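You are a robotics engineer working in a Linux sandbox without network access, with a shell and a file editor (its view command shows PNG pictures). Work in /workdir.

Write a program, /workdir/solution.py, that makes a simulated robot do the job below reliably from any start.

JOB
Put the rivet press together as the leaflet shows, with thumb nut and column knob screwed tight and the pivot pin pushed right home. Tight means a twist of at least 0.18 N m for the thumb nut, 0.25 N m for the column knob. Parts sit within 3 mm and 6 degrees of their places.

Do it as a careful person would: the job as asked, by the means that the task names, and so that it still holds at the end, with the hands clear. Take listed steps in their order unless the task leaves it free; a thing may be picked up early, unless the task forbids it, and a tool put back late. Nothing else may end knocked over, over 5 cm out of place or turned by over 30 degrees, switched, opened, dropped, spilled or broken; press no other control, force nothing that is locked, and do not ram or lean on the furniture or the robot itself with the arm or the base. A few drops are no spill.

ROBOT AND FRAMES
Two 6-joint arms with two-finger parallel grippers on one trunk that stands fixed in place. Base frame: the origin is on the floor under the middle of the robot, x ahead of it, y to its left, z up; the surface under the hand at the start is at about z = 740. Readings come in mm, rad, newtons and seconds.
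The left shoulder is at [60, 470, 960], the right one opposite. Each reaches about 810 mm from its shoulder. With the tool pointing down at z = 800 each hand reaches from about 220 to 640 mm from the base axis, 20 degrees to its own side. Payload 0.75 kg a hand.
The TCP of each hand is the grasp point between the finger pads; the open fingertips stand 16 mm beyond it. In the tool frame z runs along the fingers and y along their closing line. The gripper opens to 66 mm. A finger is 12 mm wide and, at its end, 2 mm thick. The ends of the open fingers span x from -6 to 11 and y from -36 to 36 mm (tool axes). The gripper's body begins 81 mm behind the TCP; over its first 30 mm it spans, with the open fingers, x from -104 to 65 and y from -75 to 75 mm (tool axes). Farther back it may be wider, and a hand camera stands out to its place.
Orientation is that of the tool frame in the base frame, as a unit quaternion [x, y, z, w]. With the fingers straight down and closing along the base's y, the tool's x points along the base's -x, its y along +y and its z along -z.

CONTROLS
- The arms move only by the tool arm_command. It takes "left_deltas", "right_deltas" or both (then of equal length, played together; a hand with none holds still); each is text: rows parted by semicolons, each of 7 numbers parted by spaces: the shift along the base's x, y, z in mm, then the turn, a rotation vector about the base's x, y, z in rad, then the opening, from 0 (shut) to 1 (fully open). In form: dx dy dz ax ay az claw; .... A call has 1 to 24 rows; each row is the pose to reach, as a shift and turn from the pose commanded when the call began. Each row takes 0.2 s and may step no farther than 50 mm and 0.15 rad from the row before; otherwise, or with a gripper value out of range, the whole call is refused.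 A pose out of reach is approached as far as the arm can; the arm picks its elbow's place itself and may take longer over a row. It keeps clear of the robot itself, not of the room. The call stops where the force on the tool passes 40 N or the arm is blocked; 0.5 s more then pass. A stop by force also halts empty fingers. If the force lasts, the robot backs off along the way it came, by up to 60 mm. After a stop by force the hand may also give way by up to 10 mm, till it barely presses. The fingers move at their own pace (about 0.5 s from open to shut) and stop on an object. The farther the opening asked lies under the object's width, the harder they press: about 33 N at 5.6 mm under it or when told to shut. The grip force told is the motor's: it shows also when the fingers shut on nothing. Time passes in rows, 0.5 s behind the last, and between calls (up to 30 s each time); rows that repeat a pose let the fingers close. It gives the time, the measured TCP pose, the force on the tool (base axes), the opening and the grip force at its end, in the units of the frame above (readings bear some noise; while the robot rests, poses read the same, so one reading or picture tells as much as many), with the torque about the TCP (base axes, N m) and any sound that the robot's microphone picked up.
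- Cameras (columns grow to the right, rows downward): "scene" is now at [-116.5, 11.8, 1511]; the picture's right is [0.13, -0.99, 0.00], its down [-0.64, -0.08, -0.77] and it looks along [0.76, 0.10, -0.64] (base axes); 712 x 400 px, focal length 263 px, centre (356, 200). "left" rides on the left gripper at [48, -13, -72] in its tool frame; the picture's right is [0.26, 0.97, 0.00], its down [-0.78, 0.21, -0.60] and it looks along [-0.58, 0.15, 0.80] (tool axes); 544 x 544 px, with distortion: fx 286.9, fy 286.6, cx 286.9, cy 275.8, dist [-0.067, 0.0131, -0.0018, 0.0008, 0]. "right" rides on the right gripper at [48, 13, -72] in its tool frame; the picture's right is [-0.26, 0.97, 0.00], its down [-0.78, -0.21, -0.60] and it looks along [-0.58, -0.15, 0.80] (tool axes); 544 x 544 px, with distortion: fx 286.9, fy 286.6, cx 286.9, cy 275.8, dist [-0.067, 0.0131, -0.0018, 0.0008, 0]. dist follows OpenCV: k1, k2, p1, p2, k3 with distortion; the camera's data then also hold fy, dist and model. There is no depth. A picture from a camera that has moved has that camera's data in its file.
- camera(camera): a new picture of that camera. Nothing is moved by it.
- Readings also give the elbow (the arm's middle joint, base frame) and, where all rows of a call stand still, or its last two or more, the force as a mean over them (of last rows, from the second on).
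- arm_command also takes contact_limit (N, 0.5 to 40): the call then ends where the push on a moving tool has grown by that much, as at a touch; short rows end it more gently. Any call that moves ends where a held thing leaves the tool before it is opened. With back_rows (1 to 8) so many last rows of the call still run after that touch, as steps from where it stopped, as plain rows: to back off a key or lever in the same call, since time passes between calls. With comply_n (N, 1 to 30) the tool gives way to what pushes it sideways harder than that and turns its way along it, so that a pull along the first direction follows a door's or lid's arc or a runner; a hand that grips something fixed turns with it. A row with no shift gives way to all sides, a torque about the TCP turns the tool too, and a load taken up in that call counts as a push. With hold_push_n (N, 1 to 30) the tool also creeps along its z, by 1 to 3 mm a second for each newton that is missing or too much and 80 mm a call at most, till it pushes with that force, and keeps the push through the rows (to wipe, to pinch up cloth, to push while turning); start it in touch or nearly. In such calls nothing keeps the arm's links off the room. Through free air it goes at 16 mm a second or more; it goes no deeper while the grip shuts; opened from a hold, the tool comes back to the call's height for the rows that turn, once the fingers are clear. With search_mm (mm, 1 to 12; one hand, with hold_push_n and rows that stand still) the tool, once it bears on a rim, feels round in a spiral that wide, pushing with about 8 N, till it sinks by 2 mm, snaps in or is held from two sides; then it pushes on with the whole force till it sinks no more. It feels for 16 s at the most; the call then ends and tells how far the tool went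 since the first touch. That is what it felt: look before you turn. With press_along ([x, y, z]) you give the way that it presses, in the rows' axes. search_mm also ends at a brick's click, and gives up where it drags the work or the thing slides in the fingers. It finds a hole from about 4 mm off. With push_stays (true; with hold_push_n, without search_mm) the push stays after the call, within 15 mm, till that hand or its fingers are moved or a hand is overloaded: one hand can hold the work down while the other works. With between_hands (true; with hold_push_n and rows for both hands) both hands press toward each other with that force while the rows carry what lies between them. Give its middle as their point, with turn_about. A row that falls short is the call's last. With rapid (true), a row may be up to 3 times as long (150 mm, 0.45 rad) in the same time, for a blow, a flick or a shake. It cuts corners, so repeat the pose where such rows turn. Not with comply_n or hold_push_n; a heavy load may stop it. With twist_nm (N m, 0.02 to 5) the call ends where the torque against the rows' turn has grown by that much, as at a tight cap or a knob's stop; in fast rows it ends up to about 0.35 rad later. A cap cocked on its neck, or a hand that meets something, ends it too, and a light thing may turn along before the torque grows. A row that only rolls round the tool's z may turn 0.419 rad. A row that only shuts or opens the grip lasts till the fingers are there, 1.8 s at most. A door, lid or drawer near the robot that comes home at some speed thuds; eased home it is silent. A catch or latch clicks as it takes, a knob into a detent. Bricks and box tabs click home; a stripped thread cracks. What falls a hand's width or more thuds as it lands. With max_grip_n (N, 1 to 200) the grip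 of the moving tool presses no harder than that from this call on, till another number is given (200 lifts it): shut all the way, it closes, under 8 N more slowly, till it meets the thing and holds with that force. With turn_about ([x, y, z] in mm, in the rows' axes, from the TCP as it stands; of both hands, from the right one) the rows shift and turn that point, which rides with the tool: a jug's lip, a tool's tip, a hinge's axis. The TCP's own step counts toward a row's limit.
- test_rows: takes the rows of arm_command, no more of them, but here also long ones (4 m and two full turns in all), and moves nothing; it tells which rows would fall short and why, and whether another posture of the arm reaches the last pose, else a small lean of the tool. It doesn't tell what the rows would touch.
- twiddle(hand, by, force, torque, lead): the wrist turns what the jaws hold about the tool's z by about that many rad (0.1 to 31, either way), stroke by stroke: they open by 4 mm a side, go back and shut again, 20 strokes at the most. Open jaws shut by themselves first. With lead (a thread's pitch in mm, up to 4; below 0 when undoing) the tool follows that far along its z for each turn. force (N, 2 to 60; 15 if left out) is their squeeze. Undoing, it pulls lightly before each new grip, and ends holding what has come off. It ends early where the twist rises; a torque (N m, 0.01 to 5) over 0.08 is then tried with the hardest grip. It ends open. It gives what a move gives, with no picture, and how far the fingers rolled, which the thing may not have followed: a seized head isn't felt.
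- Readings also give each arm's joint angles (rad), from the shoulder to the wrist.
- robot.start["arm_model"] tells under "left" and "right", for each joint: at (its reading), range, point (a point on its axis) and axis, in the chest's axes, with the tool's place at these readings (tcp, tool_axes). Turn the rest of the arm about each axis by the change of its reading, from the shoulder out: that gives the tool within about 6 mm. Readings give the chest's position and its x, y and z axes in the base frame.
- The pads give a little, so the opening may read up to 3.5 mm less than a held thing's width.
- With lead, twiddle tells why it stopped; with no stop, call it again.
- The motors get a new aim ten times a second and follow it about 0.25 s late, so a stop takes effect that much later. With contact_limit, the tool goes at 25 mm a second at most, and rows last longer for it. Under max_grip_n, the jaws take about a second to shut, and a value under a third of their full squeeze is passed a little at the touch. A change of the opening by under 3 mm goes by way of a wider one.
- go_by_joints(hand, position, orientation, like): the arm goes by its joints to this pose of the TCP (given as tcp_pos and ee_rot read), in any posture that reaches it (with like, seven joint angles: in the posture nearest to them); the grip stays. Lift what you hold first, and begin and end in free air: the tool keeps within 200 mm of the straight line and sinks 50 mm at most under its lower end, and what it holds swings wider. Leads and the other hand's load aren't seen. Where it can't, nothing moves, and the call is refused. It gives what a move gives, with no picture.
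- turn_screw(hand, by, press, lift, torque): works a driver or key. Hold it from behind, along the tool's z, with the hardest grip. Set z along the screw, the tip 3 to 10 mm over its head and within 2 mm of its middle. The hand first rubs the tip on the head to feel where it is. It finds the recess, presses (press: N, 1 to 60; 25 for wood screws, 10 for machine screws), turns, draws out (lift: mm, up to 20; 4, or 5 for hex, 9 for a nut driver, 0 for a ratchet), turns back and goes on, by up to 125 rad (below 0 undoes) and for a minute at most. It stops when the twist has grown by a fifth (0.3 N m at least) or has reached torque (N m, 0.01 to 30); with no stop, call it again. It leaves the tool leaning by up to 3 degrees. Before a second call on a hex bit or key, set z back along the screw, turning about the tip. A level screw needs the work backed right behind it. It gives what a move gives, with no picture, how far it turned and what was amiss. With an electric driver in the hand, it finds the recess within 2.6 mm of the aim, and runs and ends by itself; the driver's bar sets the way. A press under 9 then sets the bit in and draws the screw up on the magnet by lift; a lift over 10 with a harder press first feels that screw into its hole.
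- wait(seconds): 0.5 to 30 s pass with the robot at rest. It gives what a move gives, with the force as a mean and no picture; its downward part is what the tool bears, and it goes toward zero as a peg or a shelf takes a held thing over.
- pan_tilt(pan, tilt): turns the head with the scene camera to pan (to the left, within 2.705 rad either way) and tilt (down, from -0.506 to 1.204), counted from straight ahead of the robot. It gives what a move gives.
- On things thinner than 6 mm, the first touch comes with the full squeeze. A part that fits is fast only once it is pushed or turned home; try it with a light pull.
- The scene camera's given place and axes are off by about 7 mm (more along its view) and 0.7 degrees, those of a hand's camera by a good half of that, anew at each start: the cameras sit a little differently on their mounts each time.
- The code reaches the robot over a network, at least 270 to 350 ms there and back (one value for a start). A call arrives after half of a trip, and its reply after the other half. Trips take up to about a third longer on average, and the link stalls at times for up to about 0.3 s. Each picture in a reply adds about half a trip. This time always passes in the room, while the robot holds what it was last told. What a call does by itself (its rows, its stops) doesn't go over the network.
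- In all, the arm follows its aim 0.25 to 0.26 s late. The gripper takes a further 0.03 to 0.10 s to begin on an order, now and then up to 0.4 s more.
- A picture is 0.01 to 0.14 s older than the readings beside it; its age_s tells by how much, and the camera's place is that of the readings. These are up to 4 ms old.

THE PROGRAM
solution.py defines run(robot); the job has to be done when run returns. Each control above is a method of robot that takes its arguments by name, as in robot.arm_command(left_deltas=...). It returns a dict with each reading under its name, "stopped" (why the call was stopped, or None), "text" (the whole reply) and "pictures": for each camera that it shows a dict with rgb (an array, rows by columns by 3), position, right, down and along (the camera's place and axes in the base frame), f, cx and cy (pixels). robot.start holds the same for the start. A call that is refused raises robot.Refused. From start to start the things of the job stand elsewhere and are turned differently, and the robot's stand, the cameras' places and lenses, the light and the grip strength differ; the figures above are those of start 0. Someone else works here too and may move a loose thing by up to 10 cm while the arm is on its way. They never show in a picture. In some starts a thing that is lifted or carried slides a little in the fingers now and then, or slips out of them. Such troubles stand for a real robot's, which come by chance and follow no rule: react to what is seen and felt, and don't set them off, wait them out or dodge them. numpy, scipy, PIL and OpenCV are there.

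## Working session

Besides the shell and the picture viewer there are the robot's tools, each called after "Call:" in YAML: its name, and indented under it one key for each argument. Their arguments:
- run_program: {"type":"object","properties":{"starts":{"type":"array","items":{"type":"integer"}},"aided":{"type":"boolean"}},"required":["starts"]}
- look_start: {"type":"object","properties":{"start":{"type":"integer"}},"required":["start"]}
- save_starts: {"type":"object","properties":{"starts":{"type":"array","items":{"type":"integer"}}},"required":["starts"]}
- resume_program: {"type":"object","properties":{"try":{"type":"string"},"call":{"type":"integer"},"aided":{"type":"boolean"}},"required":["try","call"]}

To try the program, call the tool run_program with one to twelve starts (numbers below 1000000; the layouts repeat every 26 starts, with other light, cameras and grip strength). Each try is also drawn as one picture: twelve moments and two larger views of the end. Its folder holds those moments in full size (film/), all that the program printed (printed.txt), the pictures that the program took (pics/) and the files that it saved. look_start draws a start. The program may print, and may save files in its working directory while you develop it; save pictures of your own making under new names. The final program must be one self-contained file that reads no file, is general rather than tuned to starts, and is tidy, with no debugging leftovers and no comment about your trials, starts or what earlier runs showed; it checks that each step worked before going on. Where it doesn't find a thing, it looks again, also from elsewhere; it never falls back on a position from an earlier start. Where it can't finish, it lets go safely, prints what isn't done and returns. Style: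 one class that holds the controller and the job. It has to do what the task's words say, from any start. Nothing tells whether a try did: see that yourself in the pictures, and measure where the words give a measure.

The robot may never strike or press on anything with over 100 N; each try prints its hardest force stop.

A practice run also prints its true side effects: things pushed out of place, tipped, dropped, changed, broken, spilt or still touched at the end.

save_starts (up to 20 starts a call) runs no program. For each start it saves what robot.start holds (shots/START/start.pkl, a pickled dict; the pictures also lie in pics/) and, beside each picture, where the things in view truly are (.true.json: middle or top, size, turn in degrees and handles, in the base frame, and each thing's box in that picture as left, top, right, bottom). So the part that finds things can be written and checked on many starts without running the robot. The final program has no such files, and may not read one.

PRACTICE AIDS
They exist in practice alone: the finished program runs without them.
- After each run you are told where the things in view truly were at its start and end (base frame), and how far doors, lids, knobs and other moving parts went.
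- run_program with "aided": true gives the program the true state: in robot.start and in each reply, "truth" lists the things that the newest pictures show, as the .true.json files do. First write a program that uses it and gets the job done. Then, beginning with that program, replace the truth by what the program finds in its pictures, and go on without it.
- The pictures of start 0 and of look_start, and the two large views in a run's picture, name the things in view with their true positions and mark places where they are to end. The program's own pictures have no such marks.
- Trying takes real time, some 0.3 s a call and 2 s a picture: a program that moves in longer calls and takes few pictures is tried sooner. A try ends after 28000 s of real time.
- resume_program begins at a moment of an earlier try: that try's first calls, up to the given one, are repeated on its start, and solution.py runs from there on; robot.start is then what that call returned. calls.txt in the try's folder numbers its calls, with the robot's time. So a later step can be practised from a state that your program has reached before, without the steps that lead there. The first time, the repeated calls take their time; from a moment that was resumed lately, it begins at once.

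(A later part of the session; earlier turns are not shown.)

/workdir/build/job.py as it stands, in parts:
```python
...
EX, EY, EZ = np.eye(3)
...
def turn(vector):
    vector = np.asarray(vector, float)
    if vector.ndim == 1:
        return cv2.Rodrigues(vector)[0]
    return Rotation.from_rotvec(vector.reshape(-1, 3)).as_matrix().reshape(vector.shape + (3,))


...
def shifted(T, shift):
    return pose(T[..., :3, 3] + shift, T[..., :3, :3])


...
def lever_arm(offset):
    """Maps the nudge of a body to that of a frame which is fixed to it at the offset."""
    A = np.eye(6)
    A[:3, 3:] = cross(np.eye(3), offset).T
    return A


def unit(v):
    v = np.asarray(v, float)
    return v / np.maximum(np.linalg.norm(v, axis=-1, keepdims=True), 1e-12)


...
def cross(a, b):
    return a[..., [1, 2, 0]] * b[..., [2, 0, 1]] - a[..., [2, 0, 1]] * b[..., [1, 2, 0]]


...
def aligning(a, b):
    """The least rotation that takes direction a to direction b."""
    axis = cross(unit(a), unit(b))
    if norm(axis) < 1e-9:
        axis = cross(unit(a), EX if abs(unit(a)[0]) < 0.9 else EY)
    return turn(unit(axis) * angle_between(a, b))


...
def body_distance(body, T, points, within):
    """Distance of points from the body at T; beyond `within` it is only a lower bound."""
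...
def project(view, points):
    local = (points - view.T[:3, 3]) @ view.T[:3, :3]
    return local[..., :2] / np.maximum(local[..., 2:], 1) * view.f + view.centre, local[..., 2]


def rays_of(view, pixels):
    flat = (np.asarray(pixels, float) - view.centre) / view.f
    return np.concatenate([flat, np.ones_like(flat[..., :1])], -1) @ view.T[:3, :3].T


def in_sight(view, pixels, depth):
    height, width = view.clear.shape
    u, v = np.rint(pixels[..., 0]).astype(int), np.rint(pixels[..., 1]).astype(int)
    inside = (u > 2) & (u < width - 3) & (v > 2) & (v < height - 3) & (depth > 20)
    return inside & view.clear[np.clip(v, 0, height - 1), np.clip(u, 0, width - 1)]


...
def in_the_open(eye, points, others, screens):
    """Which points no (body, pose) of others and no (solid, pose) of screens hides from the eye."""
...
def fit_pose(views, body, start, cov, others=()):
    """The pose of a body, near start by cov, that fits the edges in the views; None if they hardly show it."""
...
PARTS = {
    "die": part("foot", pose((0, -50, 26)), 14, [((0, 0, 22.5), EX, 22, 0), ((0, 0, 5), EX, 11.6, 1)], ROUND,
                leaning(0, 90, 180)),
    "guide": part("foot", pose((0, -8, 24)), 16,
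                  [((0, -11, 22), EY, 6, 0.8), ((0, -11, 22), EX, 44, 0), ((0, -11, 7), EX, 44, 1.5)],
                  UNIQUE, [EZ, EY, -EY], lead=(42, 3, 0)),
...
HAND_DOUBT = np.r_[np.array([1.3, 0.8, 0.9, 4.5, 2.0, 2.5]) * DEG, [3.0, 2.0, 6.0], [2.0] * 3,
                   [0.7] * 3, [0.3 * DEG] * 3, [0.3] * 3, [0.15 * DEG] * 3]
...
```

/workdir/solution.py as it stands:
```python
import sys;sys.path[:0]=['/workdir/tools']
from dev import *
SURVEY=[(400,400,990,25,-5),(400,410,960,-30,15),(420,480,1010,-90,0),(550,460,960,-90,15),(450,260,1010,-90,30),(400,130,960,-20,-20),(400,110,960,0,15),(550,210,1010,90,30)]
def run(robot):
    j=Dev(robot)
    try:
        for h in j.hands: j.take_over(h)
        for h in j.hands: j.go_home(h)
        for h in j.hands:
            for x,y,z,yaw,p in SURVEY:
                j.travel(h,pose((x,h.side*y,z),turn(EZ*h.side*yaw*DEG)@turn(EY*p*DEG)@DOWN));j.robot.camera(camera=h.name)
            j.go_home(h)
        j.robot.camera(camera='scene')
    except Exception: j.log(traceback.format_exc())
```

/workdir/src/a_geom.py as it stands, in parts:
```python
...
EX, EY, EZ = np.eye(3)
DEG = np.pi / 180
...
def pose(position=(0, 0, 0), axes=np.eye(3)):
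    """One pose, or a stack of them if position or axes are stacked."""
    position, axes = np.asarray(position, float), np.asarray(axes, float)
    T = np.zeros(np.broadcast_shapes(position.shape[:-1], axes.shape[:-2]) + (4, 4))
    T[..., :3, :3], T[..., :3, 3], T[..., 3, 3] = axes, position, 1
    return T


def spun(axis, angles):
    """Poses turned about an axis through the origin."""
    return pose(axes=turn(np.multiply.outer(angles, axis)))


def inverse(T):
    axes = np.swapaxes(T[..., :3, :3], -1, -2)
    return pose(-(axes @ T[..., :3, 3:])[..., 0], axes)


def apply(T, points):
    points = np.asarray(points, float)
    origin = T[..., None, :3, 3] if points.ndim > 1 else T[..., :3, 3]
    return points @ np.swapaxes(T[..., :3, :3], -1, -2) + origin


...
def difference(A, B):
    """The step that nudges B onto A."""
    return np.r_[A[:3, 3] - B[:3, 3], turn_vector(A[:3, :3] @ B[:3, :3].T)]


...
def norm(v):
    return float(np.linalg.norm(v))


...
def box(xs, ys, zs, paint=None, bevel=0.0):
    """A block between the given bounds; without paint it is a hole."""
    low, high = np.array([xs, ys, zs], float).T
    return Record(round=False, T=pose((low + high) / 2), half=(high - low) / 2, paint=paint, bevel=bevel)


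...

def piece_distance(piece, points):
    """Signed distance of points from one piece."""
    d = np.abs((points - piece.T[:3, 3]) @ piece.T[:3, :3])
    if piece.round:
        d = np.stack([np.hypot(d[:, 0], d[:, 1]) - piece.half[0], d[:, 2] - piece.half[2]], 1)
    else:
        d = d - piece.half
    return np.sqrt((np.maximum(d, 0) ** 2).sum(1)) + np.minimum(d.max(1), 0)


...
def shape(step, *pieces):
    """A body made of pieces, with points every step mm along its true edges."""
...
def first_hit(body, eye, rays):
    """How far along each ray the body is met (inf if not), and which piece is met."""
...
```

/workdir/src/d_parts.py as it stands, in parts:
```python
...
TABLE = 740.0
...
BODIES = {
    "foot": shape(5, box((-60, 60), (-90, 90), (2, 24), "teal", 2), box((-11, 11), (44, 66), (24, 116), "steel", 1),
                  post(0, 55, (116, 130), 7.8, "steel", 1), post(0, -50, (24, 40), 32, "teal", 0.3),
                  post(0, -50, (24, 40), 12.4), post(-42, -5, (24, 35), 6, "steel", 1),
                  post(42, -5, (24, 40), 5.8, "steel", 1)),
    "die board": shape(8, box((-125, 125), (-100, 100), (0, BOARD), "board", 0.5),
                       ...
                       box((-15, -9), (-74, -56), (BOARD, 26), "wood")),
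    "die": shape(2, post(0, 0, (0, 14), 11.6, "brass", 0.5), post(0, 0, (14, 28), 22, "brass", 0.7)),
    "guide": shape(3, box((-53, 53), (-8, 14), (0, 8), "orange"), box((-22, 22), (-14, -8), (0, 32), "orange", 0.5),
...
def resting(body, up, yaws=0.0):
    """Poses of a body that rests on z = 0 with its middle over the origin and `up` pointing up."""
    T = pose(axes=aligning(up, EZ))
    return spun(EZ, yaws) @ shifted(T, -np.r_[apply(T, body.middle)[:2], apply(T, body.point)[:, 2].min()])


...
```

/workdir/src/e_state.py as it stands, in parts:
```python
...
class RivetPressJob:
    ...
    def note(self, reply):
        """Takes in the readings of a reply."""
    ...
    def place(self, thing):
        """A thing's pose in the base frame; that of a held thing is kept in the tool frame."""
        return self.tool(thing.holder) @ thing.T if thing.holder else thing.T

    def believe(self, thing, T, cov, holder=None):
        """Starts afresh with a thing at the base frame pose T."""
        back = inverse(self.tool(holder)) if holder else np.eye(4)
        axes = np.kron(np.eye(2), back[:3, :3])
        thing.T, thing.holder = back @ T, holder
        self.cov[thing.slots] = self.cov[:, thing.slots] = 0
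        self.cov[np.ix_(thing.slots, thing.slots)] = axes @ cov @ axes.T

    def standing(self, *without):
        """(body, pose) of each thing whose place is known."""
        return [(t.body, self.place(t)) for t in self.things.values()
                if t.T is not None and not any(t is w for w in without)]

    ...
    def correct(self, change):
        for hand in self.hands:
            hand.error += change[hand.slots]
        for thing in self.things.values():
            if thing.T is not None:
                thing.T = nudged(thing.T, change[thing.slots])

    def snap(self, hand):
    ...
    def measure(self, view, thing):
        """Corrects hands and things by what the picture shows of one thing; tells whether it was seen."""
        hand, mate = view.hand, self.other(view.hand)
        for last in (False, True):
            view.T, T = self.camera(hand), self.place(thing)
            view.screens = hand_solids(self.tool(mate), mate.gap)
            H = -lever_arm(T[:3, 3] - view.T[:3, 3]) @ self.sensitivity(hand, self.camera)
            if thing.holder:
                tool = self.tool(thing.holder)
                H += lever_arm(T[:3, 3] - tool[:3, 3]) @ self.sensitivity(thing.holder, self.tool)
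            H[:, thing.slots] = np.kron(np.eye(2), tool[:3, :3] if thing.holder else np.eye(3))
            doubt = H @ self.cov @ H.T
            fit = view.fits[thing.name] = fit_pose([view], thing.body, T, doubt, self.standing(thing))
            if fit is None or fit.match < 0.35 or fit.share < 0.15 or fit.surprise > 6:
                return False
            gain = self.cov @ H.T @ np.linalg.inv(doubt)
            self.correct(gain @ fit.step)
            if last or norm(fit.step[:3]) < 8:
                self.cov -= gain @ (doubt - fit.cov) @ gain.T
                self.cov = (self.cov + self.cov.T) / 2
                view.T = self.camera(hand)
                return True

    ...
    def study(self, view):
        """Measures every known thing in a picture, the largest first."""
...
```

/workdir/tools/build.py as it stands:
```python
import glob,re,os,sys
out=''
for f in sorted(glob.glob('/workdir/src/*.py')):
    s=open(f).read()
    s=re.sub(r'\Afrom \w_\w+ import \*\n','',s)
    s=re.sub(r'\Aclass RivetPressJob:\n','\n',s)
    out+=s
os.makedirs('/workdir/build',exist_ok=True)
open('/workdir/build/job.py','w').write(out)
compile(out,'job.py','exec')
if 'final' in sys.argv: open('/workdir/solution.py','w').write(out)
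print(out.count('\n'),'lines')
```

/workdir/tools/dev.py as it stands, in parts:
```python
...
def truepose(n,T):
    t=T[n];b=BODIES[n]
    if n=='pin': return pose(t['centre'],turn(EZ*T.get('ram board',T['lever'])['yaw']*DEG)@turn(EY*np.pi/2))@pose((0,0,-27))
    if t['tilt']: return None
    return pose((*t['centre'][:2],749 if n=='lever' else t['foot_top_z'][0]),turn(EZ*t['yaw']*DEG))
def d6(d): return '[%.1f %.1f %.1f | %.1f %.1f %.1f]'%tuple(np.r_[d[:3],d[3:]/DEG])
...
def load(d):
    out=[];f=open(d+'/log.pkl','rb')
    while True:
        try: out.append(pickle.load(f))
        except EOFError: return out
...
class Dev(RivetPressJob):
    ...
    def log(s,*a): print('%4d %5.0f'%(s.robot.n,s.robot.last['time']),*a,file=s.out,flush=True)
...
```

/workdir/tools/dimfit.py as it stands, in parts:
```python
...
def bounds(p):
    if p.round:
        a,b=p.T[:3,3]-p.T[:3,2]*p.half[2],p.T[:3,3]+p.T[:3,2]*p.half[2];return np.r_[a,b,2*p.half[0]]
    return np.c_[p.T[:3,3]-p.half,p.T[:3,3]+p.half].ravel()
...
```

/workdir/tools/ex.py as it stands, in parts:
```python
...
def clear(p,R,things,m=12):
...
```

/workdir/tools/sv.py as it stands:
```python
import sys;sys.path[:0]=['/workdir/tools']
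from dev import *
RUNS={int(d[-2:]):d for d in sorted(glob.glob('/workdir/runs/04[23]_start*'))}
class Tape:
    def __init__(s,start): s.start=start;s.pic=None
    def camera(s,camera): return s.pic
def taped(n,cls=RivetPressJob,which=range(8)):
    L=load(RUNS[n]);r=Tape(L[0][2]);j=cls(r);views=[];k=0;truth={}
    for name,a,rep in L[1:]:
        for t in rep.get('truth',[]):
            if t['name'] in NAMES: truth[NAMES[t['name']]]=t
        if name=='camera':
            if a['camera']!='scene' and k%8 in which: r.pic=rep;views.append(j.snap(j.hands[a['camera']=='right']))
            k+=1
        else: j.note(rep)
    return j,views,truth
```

```bash
cd /workdir/src; rm -rf __pycache__; mv j_mount.py k_mount.py; mv i_handle.py j_handle.py; mv h_plan.py i_plan.py; mv g_view.py h_view.py; mv f_move.py g_move.py; mv e_state.py f_state.py; sed -i '1s/d_parts/e_find/' f_state.py
python3 - <<'E'
s=open('d_parts.py').read()
s=s.replace('''    "die": shape(2,''','''    "leaflet": shape(12, moved(box((0, 3), (-210, 210), (0, 303), "paper"), spun(EY, 30 * DEG))),
    "die": shape(2,''')
open('d_parts.py','w').write(s)
s=open('a_geom.py').read()
s=s.replace('''def piece_distance(piece, points):''','''def moved(piece, T):
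    piece.T = T @ piece.T
    return piece


def piece_distance(piece, points):''')
open('a_geom.py','w').write(s)
E
cat > e_find.py <<'E'
from d_parts import *


# ---------------------------------------------------------------- finding things

def channels(view):
    """Logarithms of red, green, blue and the amount of detail, at half size."""
    detail = cv2.GaussianBlur(np.sqrt(view.tensor[..., 0] + view.tensor[..., 2]), (0, 0), 2.0)
    return np.log(np.dstack([view.smooth + 8, detail + 2])[::2, ::2])
E
cd ..; python3 tools/build.py; cat > /tmp/col2.py <<'E'
import sys;sys.path[:0]=['/workdir/tools']
from sv import *
D={};[D.update(pickle.load(open('/tmp/cal%d.pkl'%i,'rb'))) for i in (0,1)]
F=[];labs=[]
px=np.stack(np.meshgrid(np.arange(0,544,2),np.arange(0,544,2)),-1).reshape(-1,2)
for n in sorted(D)[::2]:
    j,views,T=taped(n);things=dict(D[n][0])
    for v,r in zip(views,D[n][1]): v.T=r[1]
    best=max((fit_pose([views[5],views[13],views[3],views[11]],BODIES['leaflet'],pose((705,y,740)),np.diag(np.array([15,30,.5,.005,.005,.05])**2)) for y in range(-120,200,40)),key=lambda f:f.match)
    things['leaflet']=best.T;print(n,best.match,d6(difference(best.T,pose())))
    for hn in(0,1):
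        f=[];l=[]
        for v in views[8*hn:8*hn+8]:
            eye=v.T[:3,3];rays=rays_of(v,px);depth=np.where(rays[:,2]<0,(TABLE-eye[2])/rays[:,2],np.inf);hit=eye+rays*np.minimum(depth,1e4)[:,None]
            lab=np.where((hit[:,0]>230)&(hit[:,0]<780)&(np.abs(hit[:,1])<450),'table','none').astype('U24')
            for k,P in things.items():
                d,o=first_hit(BODIES[k],apply(inverse(P),eye),rays@P[:3,:3]);m=d<depth;depth[m]=d[m];lab[m]=[k+':'+BODIES[k].pieces[i].paint for i in o[m]]
            ok=(lab!='none')&(depth*np.linalg.norm(rays,axis=1)<560)&v.clear[::2,::2].ravel();f.append(channels(v).reshape(-1,4)[ok]);l.append(lab[ok])
        f=np.vstack(f);l=np.concatenate(l);c=f-np.median(f[l=='table'],0);keep=(l!='table')&(np.random.rand(len(l))<.5)|(np.random.rand(len(l))<.1)
        F.append(np.c_[c[:,:3].mean(1),c[:,0]-c[:,1],c[:,2]-c[:,1],c[:,3]][keep]);labs.append(l[keep])
F=np.vstack(F);labs=np.concatenate(labs);np.set_printoptions(precision=2)
for l in sorted(set(labs)):
    p=np.percentile(F[labs==l],[10,50,90],axis=0);print('%-18s %7d'%(l,(labs==l).sum()),p[1],(p[2]-p[0])/2.56)
E
python3 /tmp/col2.py
```

```text
1562 lines
26 0.6177536933849456 [700.4 85.3 742.1 | -1.1 -0.2 -0.6]
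28 0.5743334101248819 [711.3 -96.3 740.9 | 0.2 0.5 -0.4]
30 0.6838588763715456 [735.8 94.1 741.3 | -1.1 -0.2 -1.8]
32 0.5790562015125222 [716.7 59.1 741.8 | -1.0 0.0 -0.1]
34 0.5519996492600532 [708.9 -98.5 741.3 | 1.1 0.8 2.1]
36 0.7089414587433829 [710.2 146.8 742.1 | -1.1 -0.2 0.5]
38 0.6357637174200539 [693.7 84.6 741.9 | -0.9 -0.0 -8.0]
40 0.5126567436891714 [697.9 -71.8 740.3 | 0.2 0.4 -2.5]
42 0.6957466517647017 [721.4 89.0 741.8 | -1.1 0.1 0.0]
44 0.5527314474157876 [712.3 -38.5 742.0 | -0.9 0.2 1.8]
46 0.7147469866590636 [714.5 166.6 740.9 | -1.1 -0.0 0.7]
49 0.6153881197703512 [707.8 -17.1 743.3 | -0.0 -0.3 -4.9]
die board:board     321993 [-0.01 -0.21  0.29  0.  ] [0.13 0.02 0.02 0.64]
die board:wood       16119 [ 0.06 -0.02 -0.05  1.75] [0.37 0.06 0.1  0.59]
die:brass             4926 [-0.16  0.01 -0.34  1.83] [0.39 0.1  0.2  0.37]
foot:steel           24221 [-0.45 -0.27  0.2   1.05] [0.39 0.23 0.06 0.84]
foot:teal           184406 [-0.27 -0.58  0.23  0.44] [0.22 0.13 0.03 0.67]
guide:orange         10020 [-0.16  0.32 -0.33  1.37] [0.3  0.07 0.18 0.66]
head:teal            57612 [-0.61 -0.6   0.23  1.18] [0.37 0.18 0.05 0.69]
knob:black           10489 [-0.57 -0.18  0.27  1.12] [0.41 0.05 0.05 0.82]
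leaflet:paper       334337 [ 0.12 -0.08  0.12  1.18] [0.44 0.12 0.03 0.93]
lever:black           9943 [-0.45 -0.21  0.29  1.47] [0.48 0.05 0.05 0.74]
lever:red            11239 [-0.39  0.71  0.21  1.24] [0.2  0.21 0.05 0.59]
lever:steel           2817 [ 0.26 -0.17  0.23  2.29] [0.32 0.04 0.03 0.28]
pin:brass             3567 [-0.06  0.01 -0.32  1.95] [0.34 0.08 0.17 0.4 ]
pin:steel             2882 [ 0.18 -0.12  0.19  2.44] [0.31 0.05 0.06 0.23]
ram board:board     299918 [-0.1  -0.2   0.28  0.25] [0.15 0.03 0.02 0.64]
ram board:wood       21634 [-0.3  -0.01 -0.04  1.57] [0.35 0.07 0.1  0.6 ]
ram:black             7671 [-0.57 -0.16  0.24  1.43] [0.39 0.09 0.1  0.87]
ram:brass              305 [-0.66  0.07 -0.16  1.72] [0.21 0.1  0.22 0.17]
ram:steel             5450 [-0.36 -0.02  0.02  1.14] [0.12 0.07 0.11 0.61]
spacer:steel         19641 [-0.15 -0.1   0.17  1.09] [0.38 0.08 0.1  0.93]
spring:steel          4189 [-0.01 -0.15  0.21  1.99] [0.24 0.05 0.05 0.34]
table               356848 [-0. -0.  0.  0.] [0.12 0.02 0.03 0.38]
thumb nut:steel       6520 [ 0.05 -0.18  0.24  1.47] [0.42 0.06 0.06 0.87]
```

```bash
cd /workdir; cat > src/e_find.py <<'E'
from d_parts import *


# ---------------------------------------------------------------- finding things

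# Each paint's lightness, redness, blueness and amount of detail, set against the table's: means and spreads.
PAINTS = {
    "table": [(0, 0, 0, 0), (0.14, 0.03, 0.04, 0.4)], "board": [(-0.06, -0.2, 0.28, 0.1), (0.14, 0.03, 0.03, 0.5)],
    "wood": [(-0.15, 0, -0.04, 1.6), (0.37, 0.07, 0.1, 0.6)], "paper": [(0.1, -0.08, 0.12, 1.2), (0.45, 0.12, 0.05, 0.9)],
    "teal": [(-0.45, -0.6, 0.23, 0.8), (0.35, 0.16, 0.05, 0.7)], "red": [(-0.4, 0.7, 0.21, 1.2), (0.25, 0.2, 0.06, 0.6)],
    "orange": [(-0.2, 0.32, -0.33, 1.4), (0.3, 0.08, 0.18, 0.7)], "brass": [(-0.1, 0, -0.35, 1.9), (0.38, 0.09, 0.17, 0.4)],
    "black": [(-0.65, -0.18, 0.26, 1.3), (0.4, 0.06, 0.06, 0.8)], "steel": [(0, -0.12, 0.17, 1.5), (0.4, 0.08, 0.1, 0.8)]}
# The space over the table in which things are sought, as a grid of cells.
CELL, CORNER, CELLS = 4.0, np.array([190.0, -620.0, TABLE + 2]), (170, 310, 34)


def paint_numbers(body):
    return np.array([list(PAINTS).index(piece.paint or "table") for piece in body.pieces])


def tints(view):
    """Lightness, redness, blueness and amount of detail of a picture at half its size, as logarithms."""
    red, green, blue = np.log(view.smooth[::2, ::2] + 8).transpose(2, 0, 1)
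    detail = cv2.GaussianBlur(np.sqrt(view.tensor[..., 0] + view.tensor[..., 2]), (0, 0), 2.0)[::2, ::2]
    return np.dstack([(red + green + blue) / 3, red - green, blue - green, np.log(detail + 2)])


def backdrop(view, standing):
    """The paint and the point that each pixel of the half-size picture would show, were nothing else there."""
    height, width = view.clear.shape
    eye, rays = view.T[:3, 3], rays_of(view, np.mgrid[:height:2, :width:2][::-1].transpose(1, 2, 0))
    depth, paint = (TABLE - eye[2]) / np.minimum(rays[..., 2], -0.01), np.zeros(rays.shape[:2], int)
    for body, T in standing:
        near = np.nonzero(np.linalg.norm(cross(unit(rays), apply(T, body.middle) - eye), axis=2) < body.radius)
        hit, owner = first_hit(body, apply(inverse(T), eye), rays[near] @ T[:3, :3])
        front = tuple(index[hit < depth[near]] for index in near)
        paint[front], depth[front] = paint_numbers(body)[owner[hit < depth[near]]], hit[hit < depth[near]]
    return paint, eye + rays * depth[..., None]


def table_tint(views):
    """The commonest tint in the middle of the table."""
    samples = []
    for view in views:
        x, y, _ = backdrop(view, [])[1].transpose(2, 0, 1)
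        samples.append(tints(view)[view.clear[::2, ::2] & (x > 220) & (x < 690) & (np.abs(y) < 450)][::7])
    samples = np.vstack(samples)
    return np.median(samples[np.abs(samples - np.median(samples, 0))[:, 1:3].max(1) < 0.08], 0)


def paint_volume(views, standing):
    """For each paint and cell, how far (-1 to 1) the pictures speak for that paint, not for the known backdrop."""
    total = np.zeros((CELLS[2], CELLS[0], CELLS[1], len(PAINTS)), np.float32)
    for view in views:
        tint = tints(view) - view.hand.table_tint.astype(np.float32)
        misfit = np.dstack([(((tint - mean) / spread) ** 2).sum(2) / 2 + np.log(spread).sum()
                            for mean, spread in np.float32(list(PAINTS.values()))]).clip(max=3)
        paint, points = backdrop(view, standing)
        evidence = np.tanh((np.take_along_axis(misfit, paint[..., None], 2) - misfit) / 4)
        evidence[..., 0] = 1
        nearness = np.minimum(380 / np.linalg.norm(points - view.T[:3, 3], axis=2), 1) ** 3
        evidence *= (nearness * view.clear[::2, ::2])[..., None]
        K = np.array([[view.f[0], 0, view.centre[0]], [0, view.f[1], view.centre[1]], [0, 0, 2]]) @ view.T[:3, :3].T
        for level, layer in enumerate(total):
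            corner = CORNER + level * CELL * EZ
            warp = K @ np.c_[CELL * EY, CELL * EX, corner - view.T[:3, 3]]
            layer += cv2.warpPerspective(evidence * (points[..., 2:] < corner[2] + 2), warp, CELLS[1::-1],
                                         flags=cv2.INTER_LINEAR | cv2.WARP_INVERSE_MAP)
    return np.ascontiguousarray((total / (total[..., :1] + 0.7)).transpose(3, 0, 1, 2))


def probes(body):
    """Points in and around a body, with the paint of the nearest piece and the weight of each."""
    around = 6 + 0.05 * body.radius
    points = body.middle + np.random.default_rng(0).uniform(-1, 1, (40000, 3)) * (body.bounds.half + 2 * around)
    distances = np.array([piece_distance(p, points) if p.paint else np.full(len(points), np.inf) for p in body.pieces])
    inside = np.flatnonzero(distances.min(0) < 0)[:70]
    outside = np.flatnonzero(np.abs(distances.min(0) - 1.5 * around) < around / 2)[:70]
    chosen = np.r_[inside, outside]
    return Record(points=points[chosen], paint=paint_numbers(body)[distances.argmin(0)[chosen]],
                  weight=np.r_[np.full(len(inside), 1 / len(inside)), np.full(len(outside), -0.5 / len(outside))])


def paint_scores(volume, probe, T, lifts):
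    """How well the paints fit a body turned and raised like T, for each lift (in cells) and each column of cells."""
    scores = np.zeros((lifts,) + CELLS[:2], np.float32)
    steps = np.rint((apply(T, probe.points) - 2 * EZ) / CELL).astype(int)
    for (x, y, z), paint, weight in zip(steps, probe.paint, probe.weight.astype(np.float32)):
        if 0 <= z <= CELLS[2] - lifts:
            source = volume[paint, z:z + lifts, max(x, 0):CELLS[0] + min(x, 0), max(y, 0):CELLS[1] + min(y, 0)]
            scores[:, max(-x, 0):CELLS[0] - max(x, 0), max(-y, 0):CELLS[1] - max(y, 0)] += weight * source
    return scores


def likely_poses(volume, body, rests, lifts, count):
    """The unlike poses, out of the rests shifted over the table, that fit the paints best: (score, pose) pairs."""
    probe, found = probes(body), []
    for T in rests:
        scores = paint_scores(volume, probe, T, lifts)
        for _ in range(3):
            lift, x, y = np.unravel_index(scores.argmax(), scores.shape)
            found.append((scores[lift, x, y], shifted(T, CORNER - 2 * EZ + CELL * np.array([x, y, lift]))))
            scores[:, max(x - 7, 0):x + 8, max(y - 7, 0):y + 8] = -1
    kept = []
    for score, T in sorted(found, key=lambda pair: -pair[0]):
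        gaps = np.array([np.linalg.norm(apply(T, probe.points) - apply(other, probe.points), axis=1).mean()
                         for _, other in kept])
        if (gaps > 6 + 0.25 * body.radius).all() and (gaps < 1.5 * body.radius).sum() < 4 and len(kept) < count:
            kept.append((score, T))
    return kept


def telling_views(views, body, T, others, count):
    """The views that show most of a body."""
    def worth(view):
        points = apply(T, body.point[::len(body.point) // 30 + 1])
        pixels, depth = project(view, points)
        shown = in_sight(view, pixels, depth)
        shown[shown] = in_the_open(view.T[:3, 3], points[shown], others, view.screens)
        return shown.mean() ** 2 / max(norm(points.mean(0) - view.T[:3, 3]), 250)

    return sorted(views, key=worth, reverse=True)[:count]
E
python3 tools/build.py; cat > /tmp/f1.py <<'E'
import sys;sys.path[:0]=['/workdir/tools']
from sv import *
np.set_printoptions(precision=2)
for n in list(RUNS)[int(sys.argv[1])::2]:
    t0=time.time();j,views,T=taped(n)
    for h in j.hands: h.table_tint=table_tint([v for v in views if v.hand is h])
    t1=time.time();vol=paint_volume(views,[]);t2=time.time();out=[]
    for k in('foot','die board','ram board'):
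        b=BODIES[k];C=likely_poses(vol,b,resting(b,EZ,np.arange(24)*15*DEG),1,6);P=truepose(k,T);row=[]
        for s,X in C:
            cov=np.diag(np.array([12,12,10,.05,.05,.12])**2)
            fits=[fit_pose([v],b,X@pose(b.middle)@pose(-b.middle),cov) for v in telling_views(views,b,X,[],3)];d=difference(X,P)
            row.append((np.mean([f.match if f else 0 for f in fits]),s,norm(d[:2]),d[5]/DEG))
        row.sort(key=lambda r:-r[0]-r[1]);out.append(k[:3]+' '+' '.join('%.2f/%.2f(%d,%d)'%r for r in row[:3]))
    print(n,'%.0f %.0f %.0f'%(t1-t0,t2-t1,time.time()-t2),' | '.join(out),flush=True)
E
python3 /tmp/f1.py 0 > /tmp/c0.txt & python3 /tmp/f1.py 1 > /tmp/c1.txt; wait; cat /tmp/c0.txt /tmp/c1.txt
```

```text
1675 lines
26 2 2 4 foo 0.68/0.67(22,-3) 0.68/0.60(32,27) 0.35/0.66(12,177) | die 0.65/0.66(21,0) 0.46/0.65(13,180) 0.45/0.57(26,-150) | ram 0.51/0.52(6,-3) 0.35/0.65(488,177) 0.33/0.65(500,-3)
28 2 2 4 foo 0.69/0.76(6,10) 0.36/0.74(6,175) 0.36/0.65(14,-155) | die 0.59/0.57(10,0) 0.41/0.63(10,180) 0.42/0.51(499,0) | ram 0.53/0.54(1,0) 0.32/0.65(492,180) 0.29/0.60(492,0)
30 1 2 4 foo 0.62/0.67(14,-5) 0.30/0.66(28,175) 0.23/0.55(206,-125) | die 0.59/0.58(19,0) 0.39/0.54(27,165) 0.43/0.51(508,0) | ram 0.57/0.57(17,0) 0.30/0.58(476,180) 0.27/0.59(492,0)
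32 1 2 4 foo 0.72/0.64(21,-2) 0.33/0.62(24,178) 0.33/0.61(20,-152) | die 0.60/0.62(26,0) 0.47/0.65(26,180) 0.33/0.57(43,149) | ram 0.55/0.59(6,0) 0.32/0.66(522,180) 0.28/0.65(534,0)
34 2 2 5 foo 0.72/0.71(2,3) 0.38/0.72(4,-176) 0.23/0.60(19,-146) | die 0.63/0.68(13,0) 0.48/0.72(1,180) 0.45/0.67(512,0) | ram 0.61/0.66(7,2) 0.33/0.72(505,-177) 0.33/0.69(513,2)
36 2 2 5 foo 0.72/0.70(10,-3) 0.36/0.69(12,177) 0.13/0.62(27,-48) | die 0.59/0.61(12,-14) 0.62/0.57(16,15) 0.47/0.63(12,-179) | ram 0.60/0.63(10,0) 0.34/0.61(530,180) 0.38/0.53(14,180)
38 2 2 4 foo 0.65/0.69(13,1) 0.63/0.62(28,16) 0.31/0.70(5,-178) | die 0.71/0.70(2,0) 0.46/0.72(11,180) 0.45/0.61(26,149) | ram 0.50/0.62(6,0) 0.39/0.72(504,-179) 0.36/0.71(508,0)
40 2 2 5 foo 0.70/0.76(10,4) 0.36/0.73(18,169) 0.37/0.61(31,-145) | die 0.70/0.64(21,0) 0.51/0.66(16,180) 0.42/0.64(500,0) | ram 0.60/0.64(7,0) 0.33/0.62(516,180) 0.30/0.64(528,0)
42 1 2 3 foo 0.74/0.68(9,-2) 0.74/0.60(35,12) 0.38/0.68(13,178) | die 0.67/0.71(8,-1) 0.49/0.69(12,178) 0.42/0.58(14,149) | ram 0.33/0.69(519,-173) 0.33/0.68(527,6) 0.23/0.52(545,-83)
44 1 2 4 foo 0.68/0.68(13,-7) 0.38/0.68(17,173) 0.32/0.59(26,-36) | die 0.59/0.59(15,-15) 0.40/0.67(506,0) 0.41/0.61(506,180) | ram 0.54/0.69(9,0) 0.54/0.53(6,-30) 0.30/0.63(498,180)
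46 1 2 4 foo 0.69/0.62(27,-7) 0.39/0.62(33,172) 0.42/0.55(45,-37) | die 0.59/0.67(23,-5) 0.43/0.65(21,175) 0.40/0.54(513,-5) | ram 0.57/0.55(14,0) 0.28/0.65(550,0) 0.28/0.64(538,180)
49 2 2 4 foo 0.69/0.59(34,-8) 0.32/0.64(14,171) 0.21/0.56(190,-174) | die 0.63/0.68(14,-2) 0.40/0.64(12,178) 0.43/0.57(19,-152) | ram 0.60/0.56(21,3) 0.33/0.65(485,169) 0.30/0.65(497,-11)
27 2 2 4 foo 0.62/0.62(8,9) 0.36/0.63(19,174) 0.42/0.55(6,-35) | die 0.60/0.58(13,0) 0.60/0.54(32,-30) 0.47/0.59(23,-165) | ram 0.59/0.59(7,0) 0.31/0.62(498,180) 0.31/0.61(510,0)
29 1 2 4 foo 0.67/0.55(23,-20) 0.36/0.55(3,160) 0.20/0.59(217,175) | die 0.67/0.55(11,0) 0.46/0.54(11,180) 0.30/0.54(490,0) | ram 0.52/0.52(26,-3) 0.35/0.57(518,177) 0.41/0.45(38,-33)
31 1 2 4 foo 0.69/0.79(3,4) 0.62/0.66(33,-11) 0.35/0.72(3,169) | die 0.70/0.65(6,0) 0.47/0.67(3,180) 0.38/0.54(514,180) | ram 0.46/0.59(10,-1) 0.36/0.67(521,-1) 0.35/0.65(513,178)
33 1 2 4 foo 0.67/0.71(15,-7) 0.67/0.61(26,22) 0.38/0.74(13,-172) | die 0.63/0.64(12,0) 0.64/0.58(16,-30) 0.47/0.62(13,180) | ram 0.53/0.61(13,0) 0.32/0.63(512,0) 0.32/0.63(508,180)
35 2 2 6 foo 0.63/0.72(15,-11) 0.55/0.64(43,18) 0.29/0.71(15,-176) | die 0.63/0.67(14,0) 0.37/0.66(510,0) 0.42/0.61(12,180) | ram 0.50/0.64(19,0) 0.33/0.69(510,180) 0.32/0.63(510,0)
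37 1 2 4 foo 0.63/0.66(34,4) 0.35/0.63(5,-176) 0.33/0.58(90,4) | die 0.66/0.59(34,-4) 0.38/0.61(26,176) 0.41/0.57(506,-4) | ram 0.57/0.64(2,0) 0.41/0.52(17,-30) 0.31/0.60(482,0)
39 2 2 4 foo 0.71/0.75(8,1) 0.70/0.62(41,-13) 0.37/0.72(9,-178) | die 0.63/0.57(10,0) 0.44/0.56(498,0) 0.43/0.55(498,180) | ram 0.58/0.58(9,0) 0.33/0.55(494,180) 0.25/0.56(534,0)
41 1 2 4 foo 0.67/0.70(10,9) 0.36/0.70(18,174) 0.16/0.62(28,-35) | die 0.58/0.64(7,0) 0.44/0.63(6,180) 0.29/0.57(34,89) | ram 0.34/0.68(490,180) 0.32/0.57(498,0) 0.20/0.52(494,-75)
43 2 2 4 foo 0.66/0.65(18,0) 0.51/0.59(28,-29) 0.34/0.67(2,-179) | die 0.63/0.68(9,0) 0.61/0.62(21,-30) 0.44/0.70(5,180) | ram 0.55/0.50(20,-2) 0.33/0.70(508,178) 0.30/0.63(512,-2)
45 1 2 4 foo 0.71/0.69(15,-1) 0.62/0.61(31,28) 0.40/0.71(14,-166) | die 0.66/0.70(10,-3) 0.43/0.68(2,177) 0.45/0.61(18,-153) | ram 0.33/0.71(490,180) 0.53/0.51(22,0) 0.32/0.67(510,0)
48 2 2 5 foo 0.64/0.69(20,-7) 0.36/0.68(12,173) 0.17/0.64(36,142) | die 0.64/0.61(16,0) 0.43/0.65(16,180) 0.46/0.57(498,-15) | ram 0.60/0.59(9,-6) 0.31/0.63(499,8) 0.29/0.64(483,-171)
50 1 2 3 foo 0.68/0.77(8,0) 0.52/0.65(26,-28) 0.38/0.74(1,-179) | die 0.66/0.70(9,0) 0.49/0.67(5,180) 0.30/0.58(29,89) | ram 0.57/0.48(10,0) 0.36/0.68(502,0) 0.35/0.67(494,180)
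```

```bash
cd /workdir; python3 - <<'E'
s=open('src/e_find.py').read()
s=s.replace('''def likely_poses(volume, body, rests, lifts, count):
    """The unlike poses, out of the rests shifted over the table, that fit the paints best: (score, pose) pairs."""
    probe, found = probes(body), []
''','''def paint_score(volume, probe, T):
    cells = np.rint((apply(T, probe.points) - CORNER) / CELL).astype(int)
    inside = ((cells >= 0) & (cells < CELLS)).all(1)
    x, y, z = cells[inside].T
    return float(volume[probe.paint[inside], z, x, y] @ probe.weight[inside])


def likely_poses(volume, body, probe, rests, lifts, count):
    """The unlike poses, out of the rests shifted over the table, that fit the paints best."""
    found = []
''')
s=s.replace('''    for score, T in sorted(found, key=lambda pair: -pair[0]):
        gaps = np.array([np.linalg.norm(apply(T, probe.points) - apply(other, probe.points), axis=1).mean()
                         for _, other in kept])
        if (gaps > 6 + 0.25 * body.radius).all() and (gaps < 1.5 * body.radius).sum() < 4 and len(kept) < count:
            kept.append((score, T))
    return kept
''','''    for _, T in sorted(found, key=lambda pair: -pair[0]):
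        gaps = np.array([np.linalg.norm(apply(T - other, probe.points), axis=1).mean() for other in kept])
        if (gaps > 6 + 0.25 * body.radius).all() and (gaps < 1.5 * body.radius).sum() < 4 and len(kept) < count:
            kept.append(T)
    return kept


def rests_of(name, tipped):
    """The ways in which a thing may lie on the table, at all turns; if `tipped`, also leaning on something."""
    body, yaws = BODIES[name], np.arange(24) * 15 * DEG
    if name not in PARTS:
        return resting(body, EZ, yaws if name != "leaflet" else np.arange(-3, 4) * 5 * DEG)
    ups = list(PARTS[name].rests)
    if tipped:
        ups += [aligning(EZ, up) @ turn(25 * DEG * axis) @ EZ for up in ups for axis in (EX, -EX, EY, -EY)]
    return np.vstack([resting(body, up, yaws[:1] if len(PARTS[name].twins) > 20 and abs(up[2]) > 0.99 else yaws)
                      for up in ups])


def overlap(body, T, other, place):
    """The share of a body's surface that lies inside another body or right at it."""
    return (body_distance(other, place, apply(T, body.skin), 1) < -1).mean()
''')
open('src/e_find.py','w').write(s)
s=open('src/h_view.py').read()
s+='''
    # ------------------------------------------------------------ surveying the table

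    def offers(self, views, volume, name, tipped):
        """Fits of a thing to the pictures at the places where its paints show, each with its merit."""
        body, others, loose = BODIES[name], self.standing(), name in PARTS
        probe = probes(body)
        for T in likely_poses(volume, body, probe, rests_of(name, tipped), 7 if loose else 1, 10 if loose else 6):
            spread = lever_arm(T[:3, 3] - apply(T, body.middle)) * (FOUND_DOUBT if loose else LANDMARK_DOUBT)
            fit = fit_pose(telling_views(views, body, T, others, 4 if loose else 1), body, T, spread @ spread.T, others)
            if fit:
                fit.name, fit.paint = name, paint_score(volume, probe, fit.T if loose else T)
                fit.merit = fit.match + fit.paint
                yield fit

    def identify(self, views, names, least, tipped=False):
        """Finds those of the named things whose place is not known, the surest first."""
        names = [name for name in names if self.things[name].T is None]
        volume = paint_volume(views, self.standing()) if names else None
        offers = [fit for name in names for fit in self.offers(views, volume, name, tipped)]
        self.debug = offers
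        for fit in sorted(offers, key=lambda fit: -fit.merit):
            thing = self.things[fit.name]
            if thing.T is None and fit.merit > least and all(
                    max(overlap(thing.body, fit.T, body, T), overlap(body, T, thing.body, fit.T)) < 0.15
                    for body, T in self.standing()):
                self.believe(thing, fit.T, 4 * fit.cov)

    def calibrate(self, views):
        """Works out anew, from all pictures of a survey, what the hands' readings are off by."""
        readings = self.readings
        self.cov = np.diag(np.r_[HAND_DOUBT, HAND_DOUBT, np.ones(6 * len(BODIES))] ** 2)
        for thing in self.things.values():
            if thing.T is not None and thing.name in PARTS:
                self.believe(thing, thing.T, np.diag((FOUND_DOUBT / 2) ** 2))
            elif thing.T is not None:
                flat = pose((*thing.T[:2, 3], TABLE), aligning(thing.T[:3, 2], EZ) @ thing.T[:3, :3])
                self.believe(thing, flat, np.diag(FLAT_DOUBT ** 2))
        for view in views:
            self.note(view.readings)
            self.study(view)
        self.note(readings)
'''
open('src/h_view.py','w').write(s)
s=open('src/f_state.py').read()
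s=s.replace('''SCAN = ''','''# How far off a thing may be where it is first seen: a loose part, a large thing, and that laid flat on the table.
FOUND_DOUBT = np.array([4, 4, 4, 7 * DEG, 7 * DEG, 8 * DEG])
LANDMARK_DOUBT = np.array([12, 12, 10, 3 * DEG, 3 * DEG, 7 * DEG])
FLAT_DOUBT = np.array([12, 12, 0.3, 0.003, 0.003, 4 * DEG])
LANDMARKS = ("foot", "die board", "ram board")
SCAN = ''')
s=s.replace('''            if thing.T is not None:
                T = self.place(thing)
                distance''','''            if thing.T is not None and thing.name != "leaflet":
                T = self.place(thing)
                distance''')
s=s.replace('''            if fit is None or fit.match < 0.35 or fit.share < 0.15 or fit.surprise > 6:
                return False
''','''            if fit is None or fit.surprise > 6 or min(fit.match - 0.2, fit.share) < (0.15 if fit.doubt < 6 else 0.3):
                return False
''')
open('src/f_state.py','w').write(s)
E
python3 tools/build.py; cat > /tmp/f2.py <<'E'
import sys;sys.path[:0]=['/workdir/tools']
from sv import *
np.set_printoptions(precision=2)
def cerr(k,X,T): return norm(apply(X,BODIES[k].middle)-T[k]['centre'])
for n in list(RUNS)[int(sys.argv[1])::2]:
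    t0=time.time();j,views,T=taped(n,which=(1,3,4,5,6,7))
    for h in j.hands: h.table_tint=table_tint([v for v in views if v.hand is h])
    for _ in range(2): j.identify(views,LANDMARKS,.9);j.calibrate(views)
    j.identify(views,['leaflet'],.5);lf=max(j.debug,key=lambda f:f.merit)
    t1=time.time();print(n,'%.0fs'%(t1-t0),*['%s %s'%(k[:3],d6(difference(j.things[k].T,truepose(k,T))) if j.things[k].T is not None else 'NONE') for k in LANDMARKS],'leaf %.2f %.2f'%(lf.match,lf.paint),d6(difference(lf.T,pose())))
    j.identify(views,PARTS,1.0);out=[]
    for k in PARTS:
        O=sorted([f for f in j.debug if f.name==k],key=lambda f:-f.merit);good=[f for f in O if cerr(k,f.T,T)<7];bad=[f for f in O if cerr(k,f.T,T)>=7];X=j.things[k].T
        out.append('%s%s %s|%s'%(k.split()[-1][:3],'' if X is not None and cerr(k,X,T)<7 else '??' if X is None else '!!',*['%d+%d'%(100*l[0].match,100*l[0].paint) if l else '-' for l in (good,bad)]))
    print('   %.0fs'%(time.time()-t1),'  '.join(out),flush=True)
E
python3 /tmp/f2.py 0 > /tmp/c0.txt & python3 /tmp/f2.py 1 > /tmp/c1.txt; wait; cat /tmp/c0.txt /tmp/c1.txt
```

```text
1745 lines
Still running in the background as job /tmp/bash_jobs.1000/a81170433fcd (pid 6730).
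```

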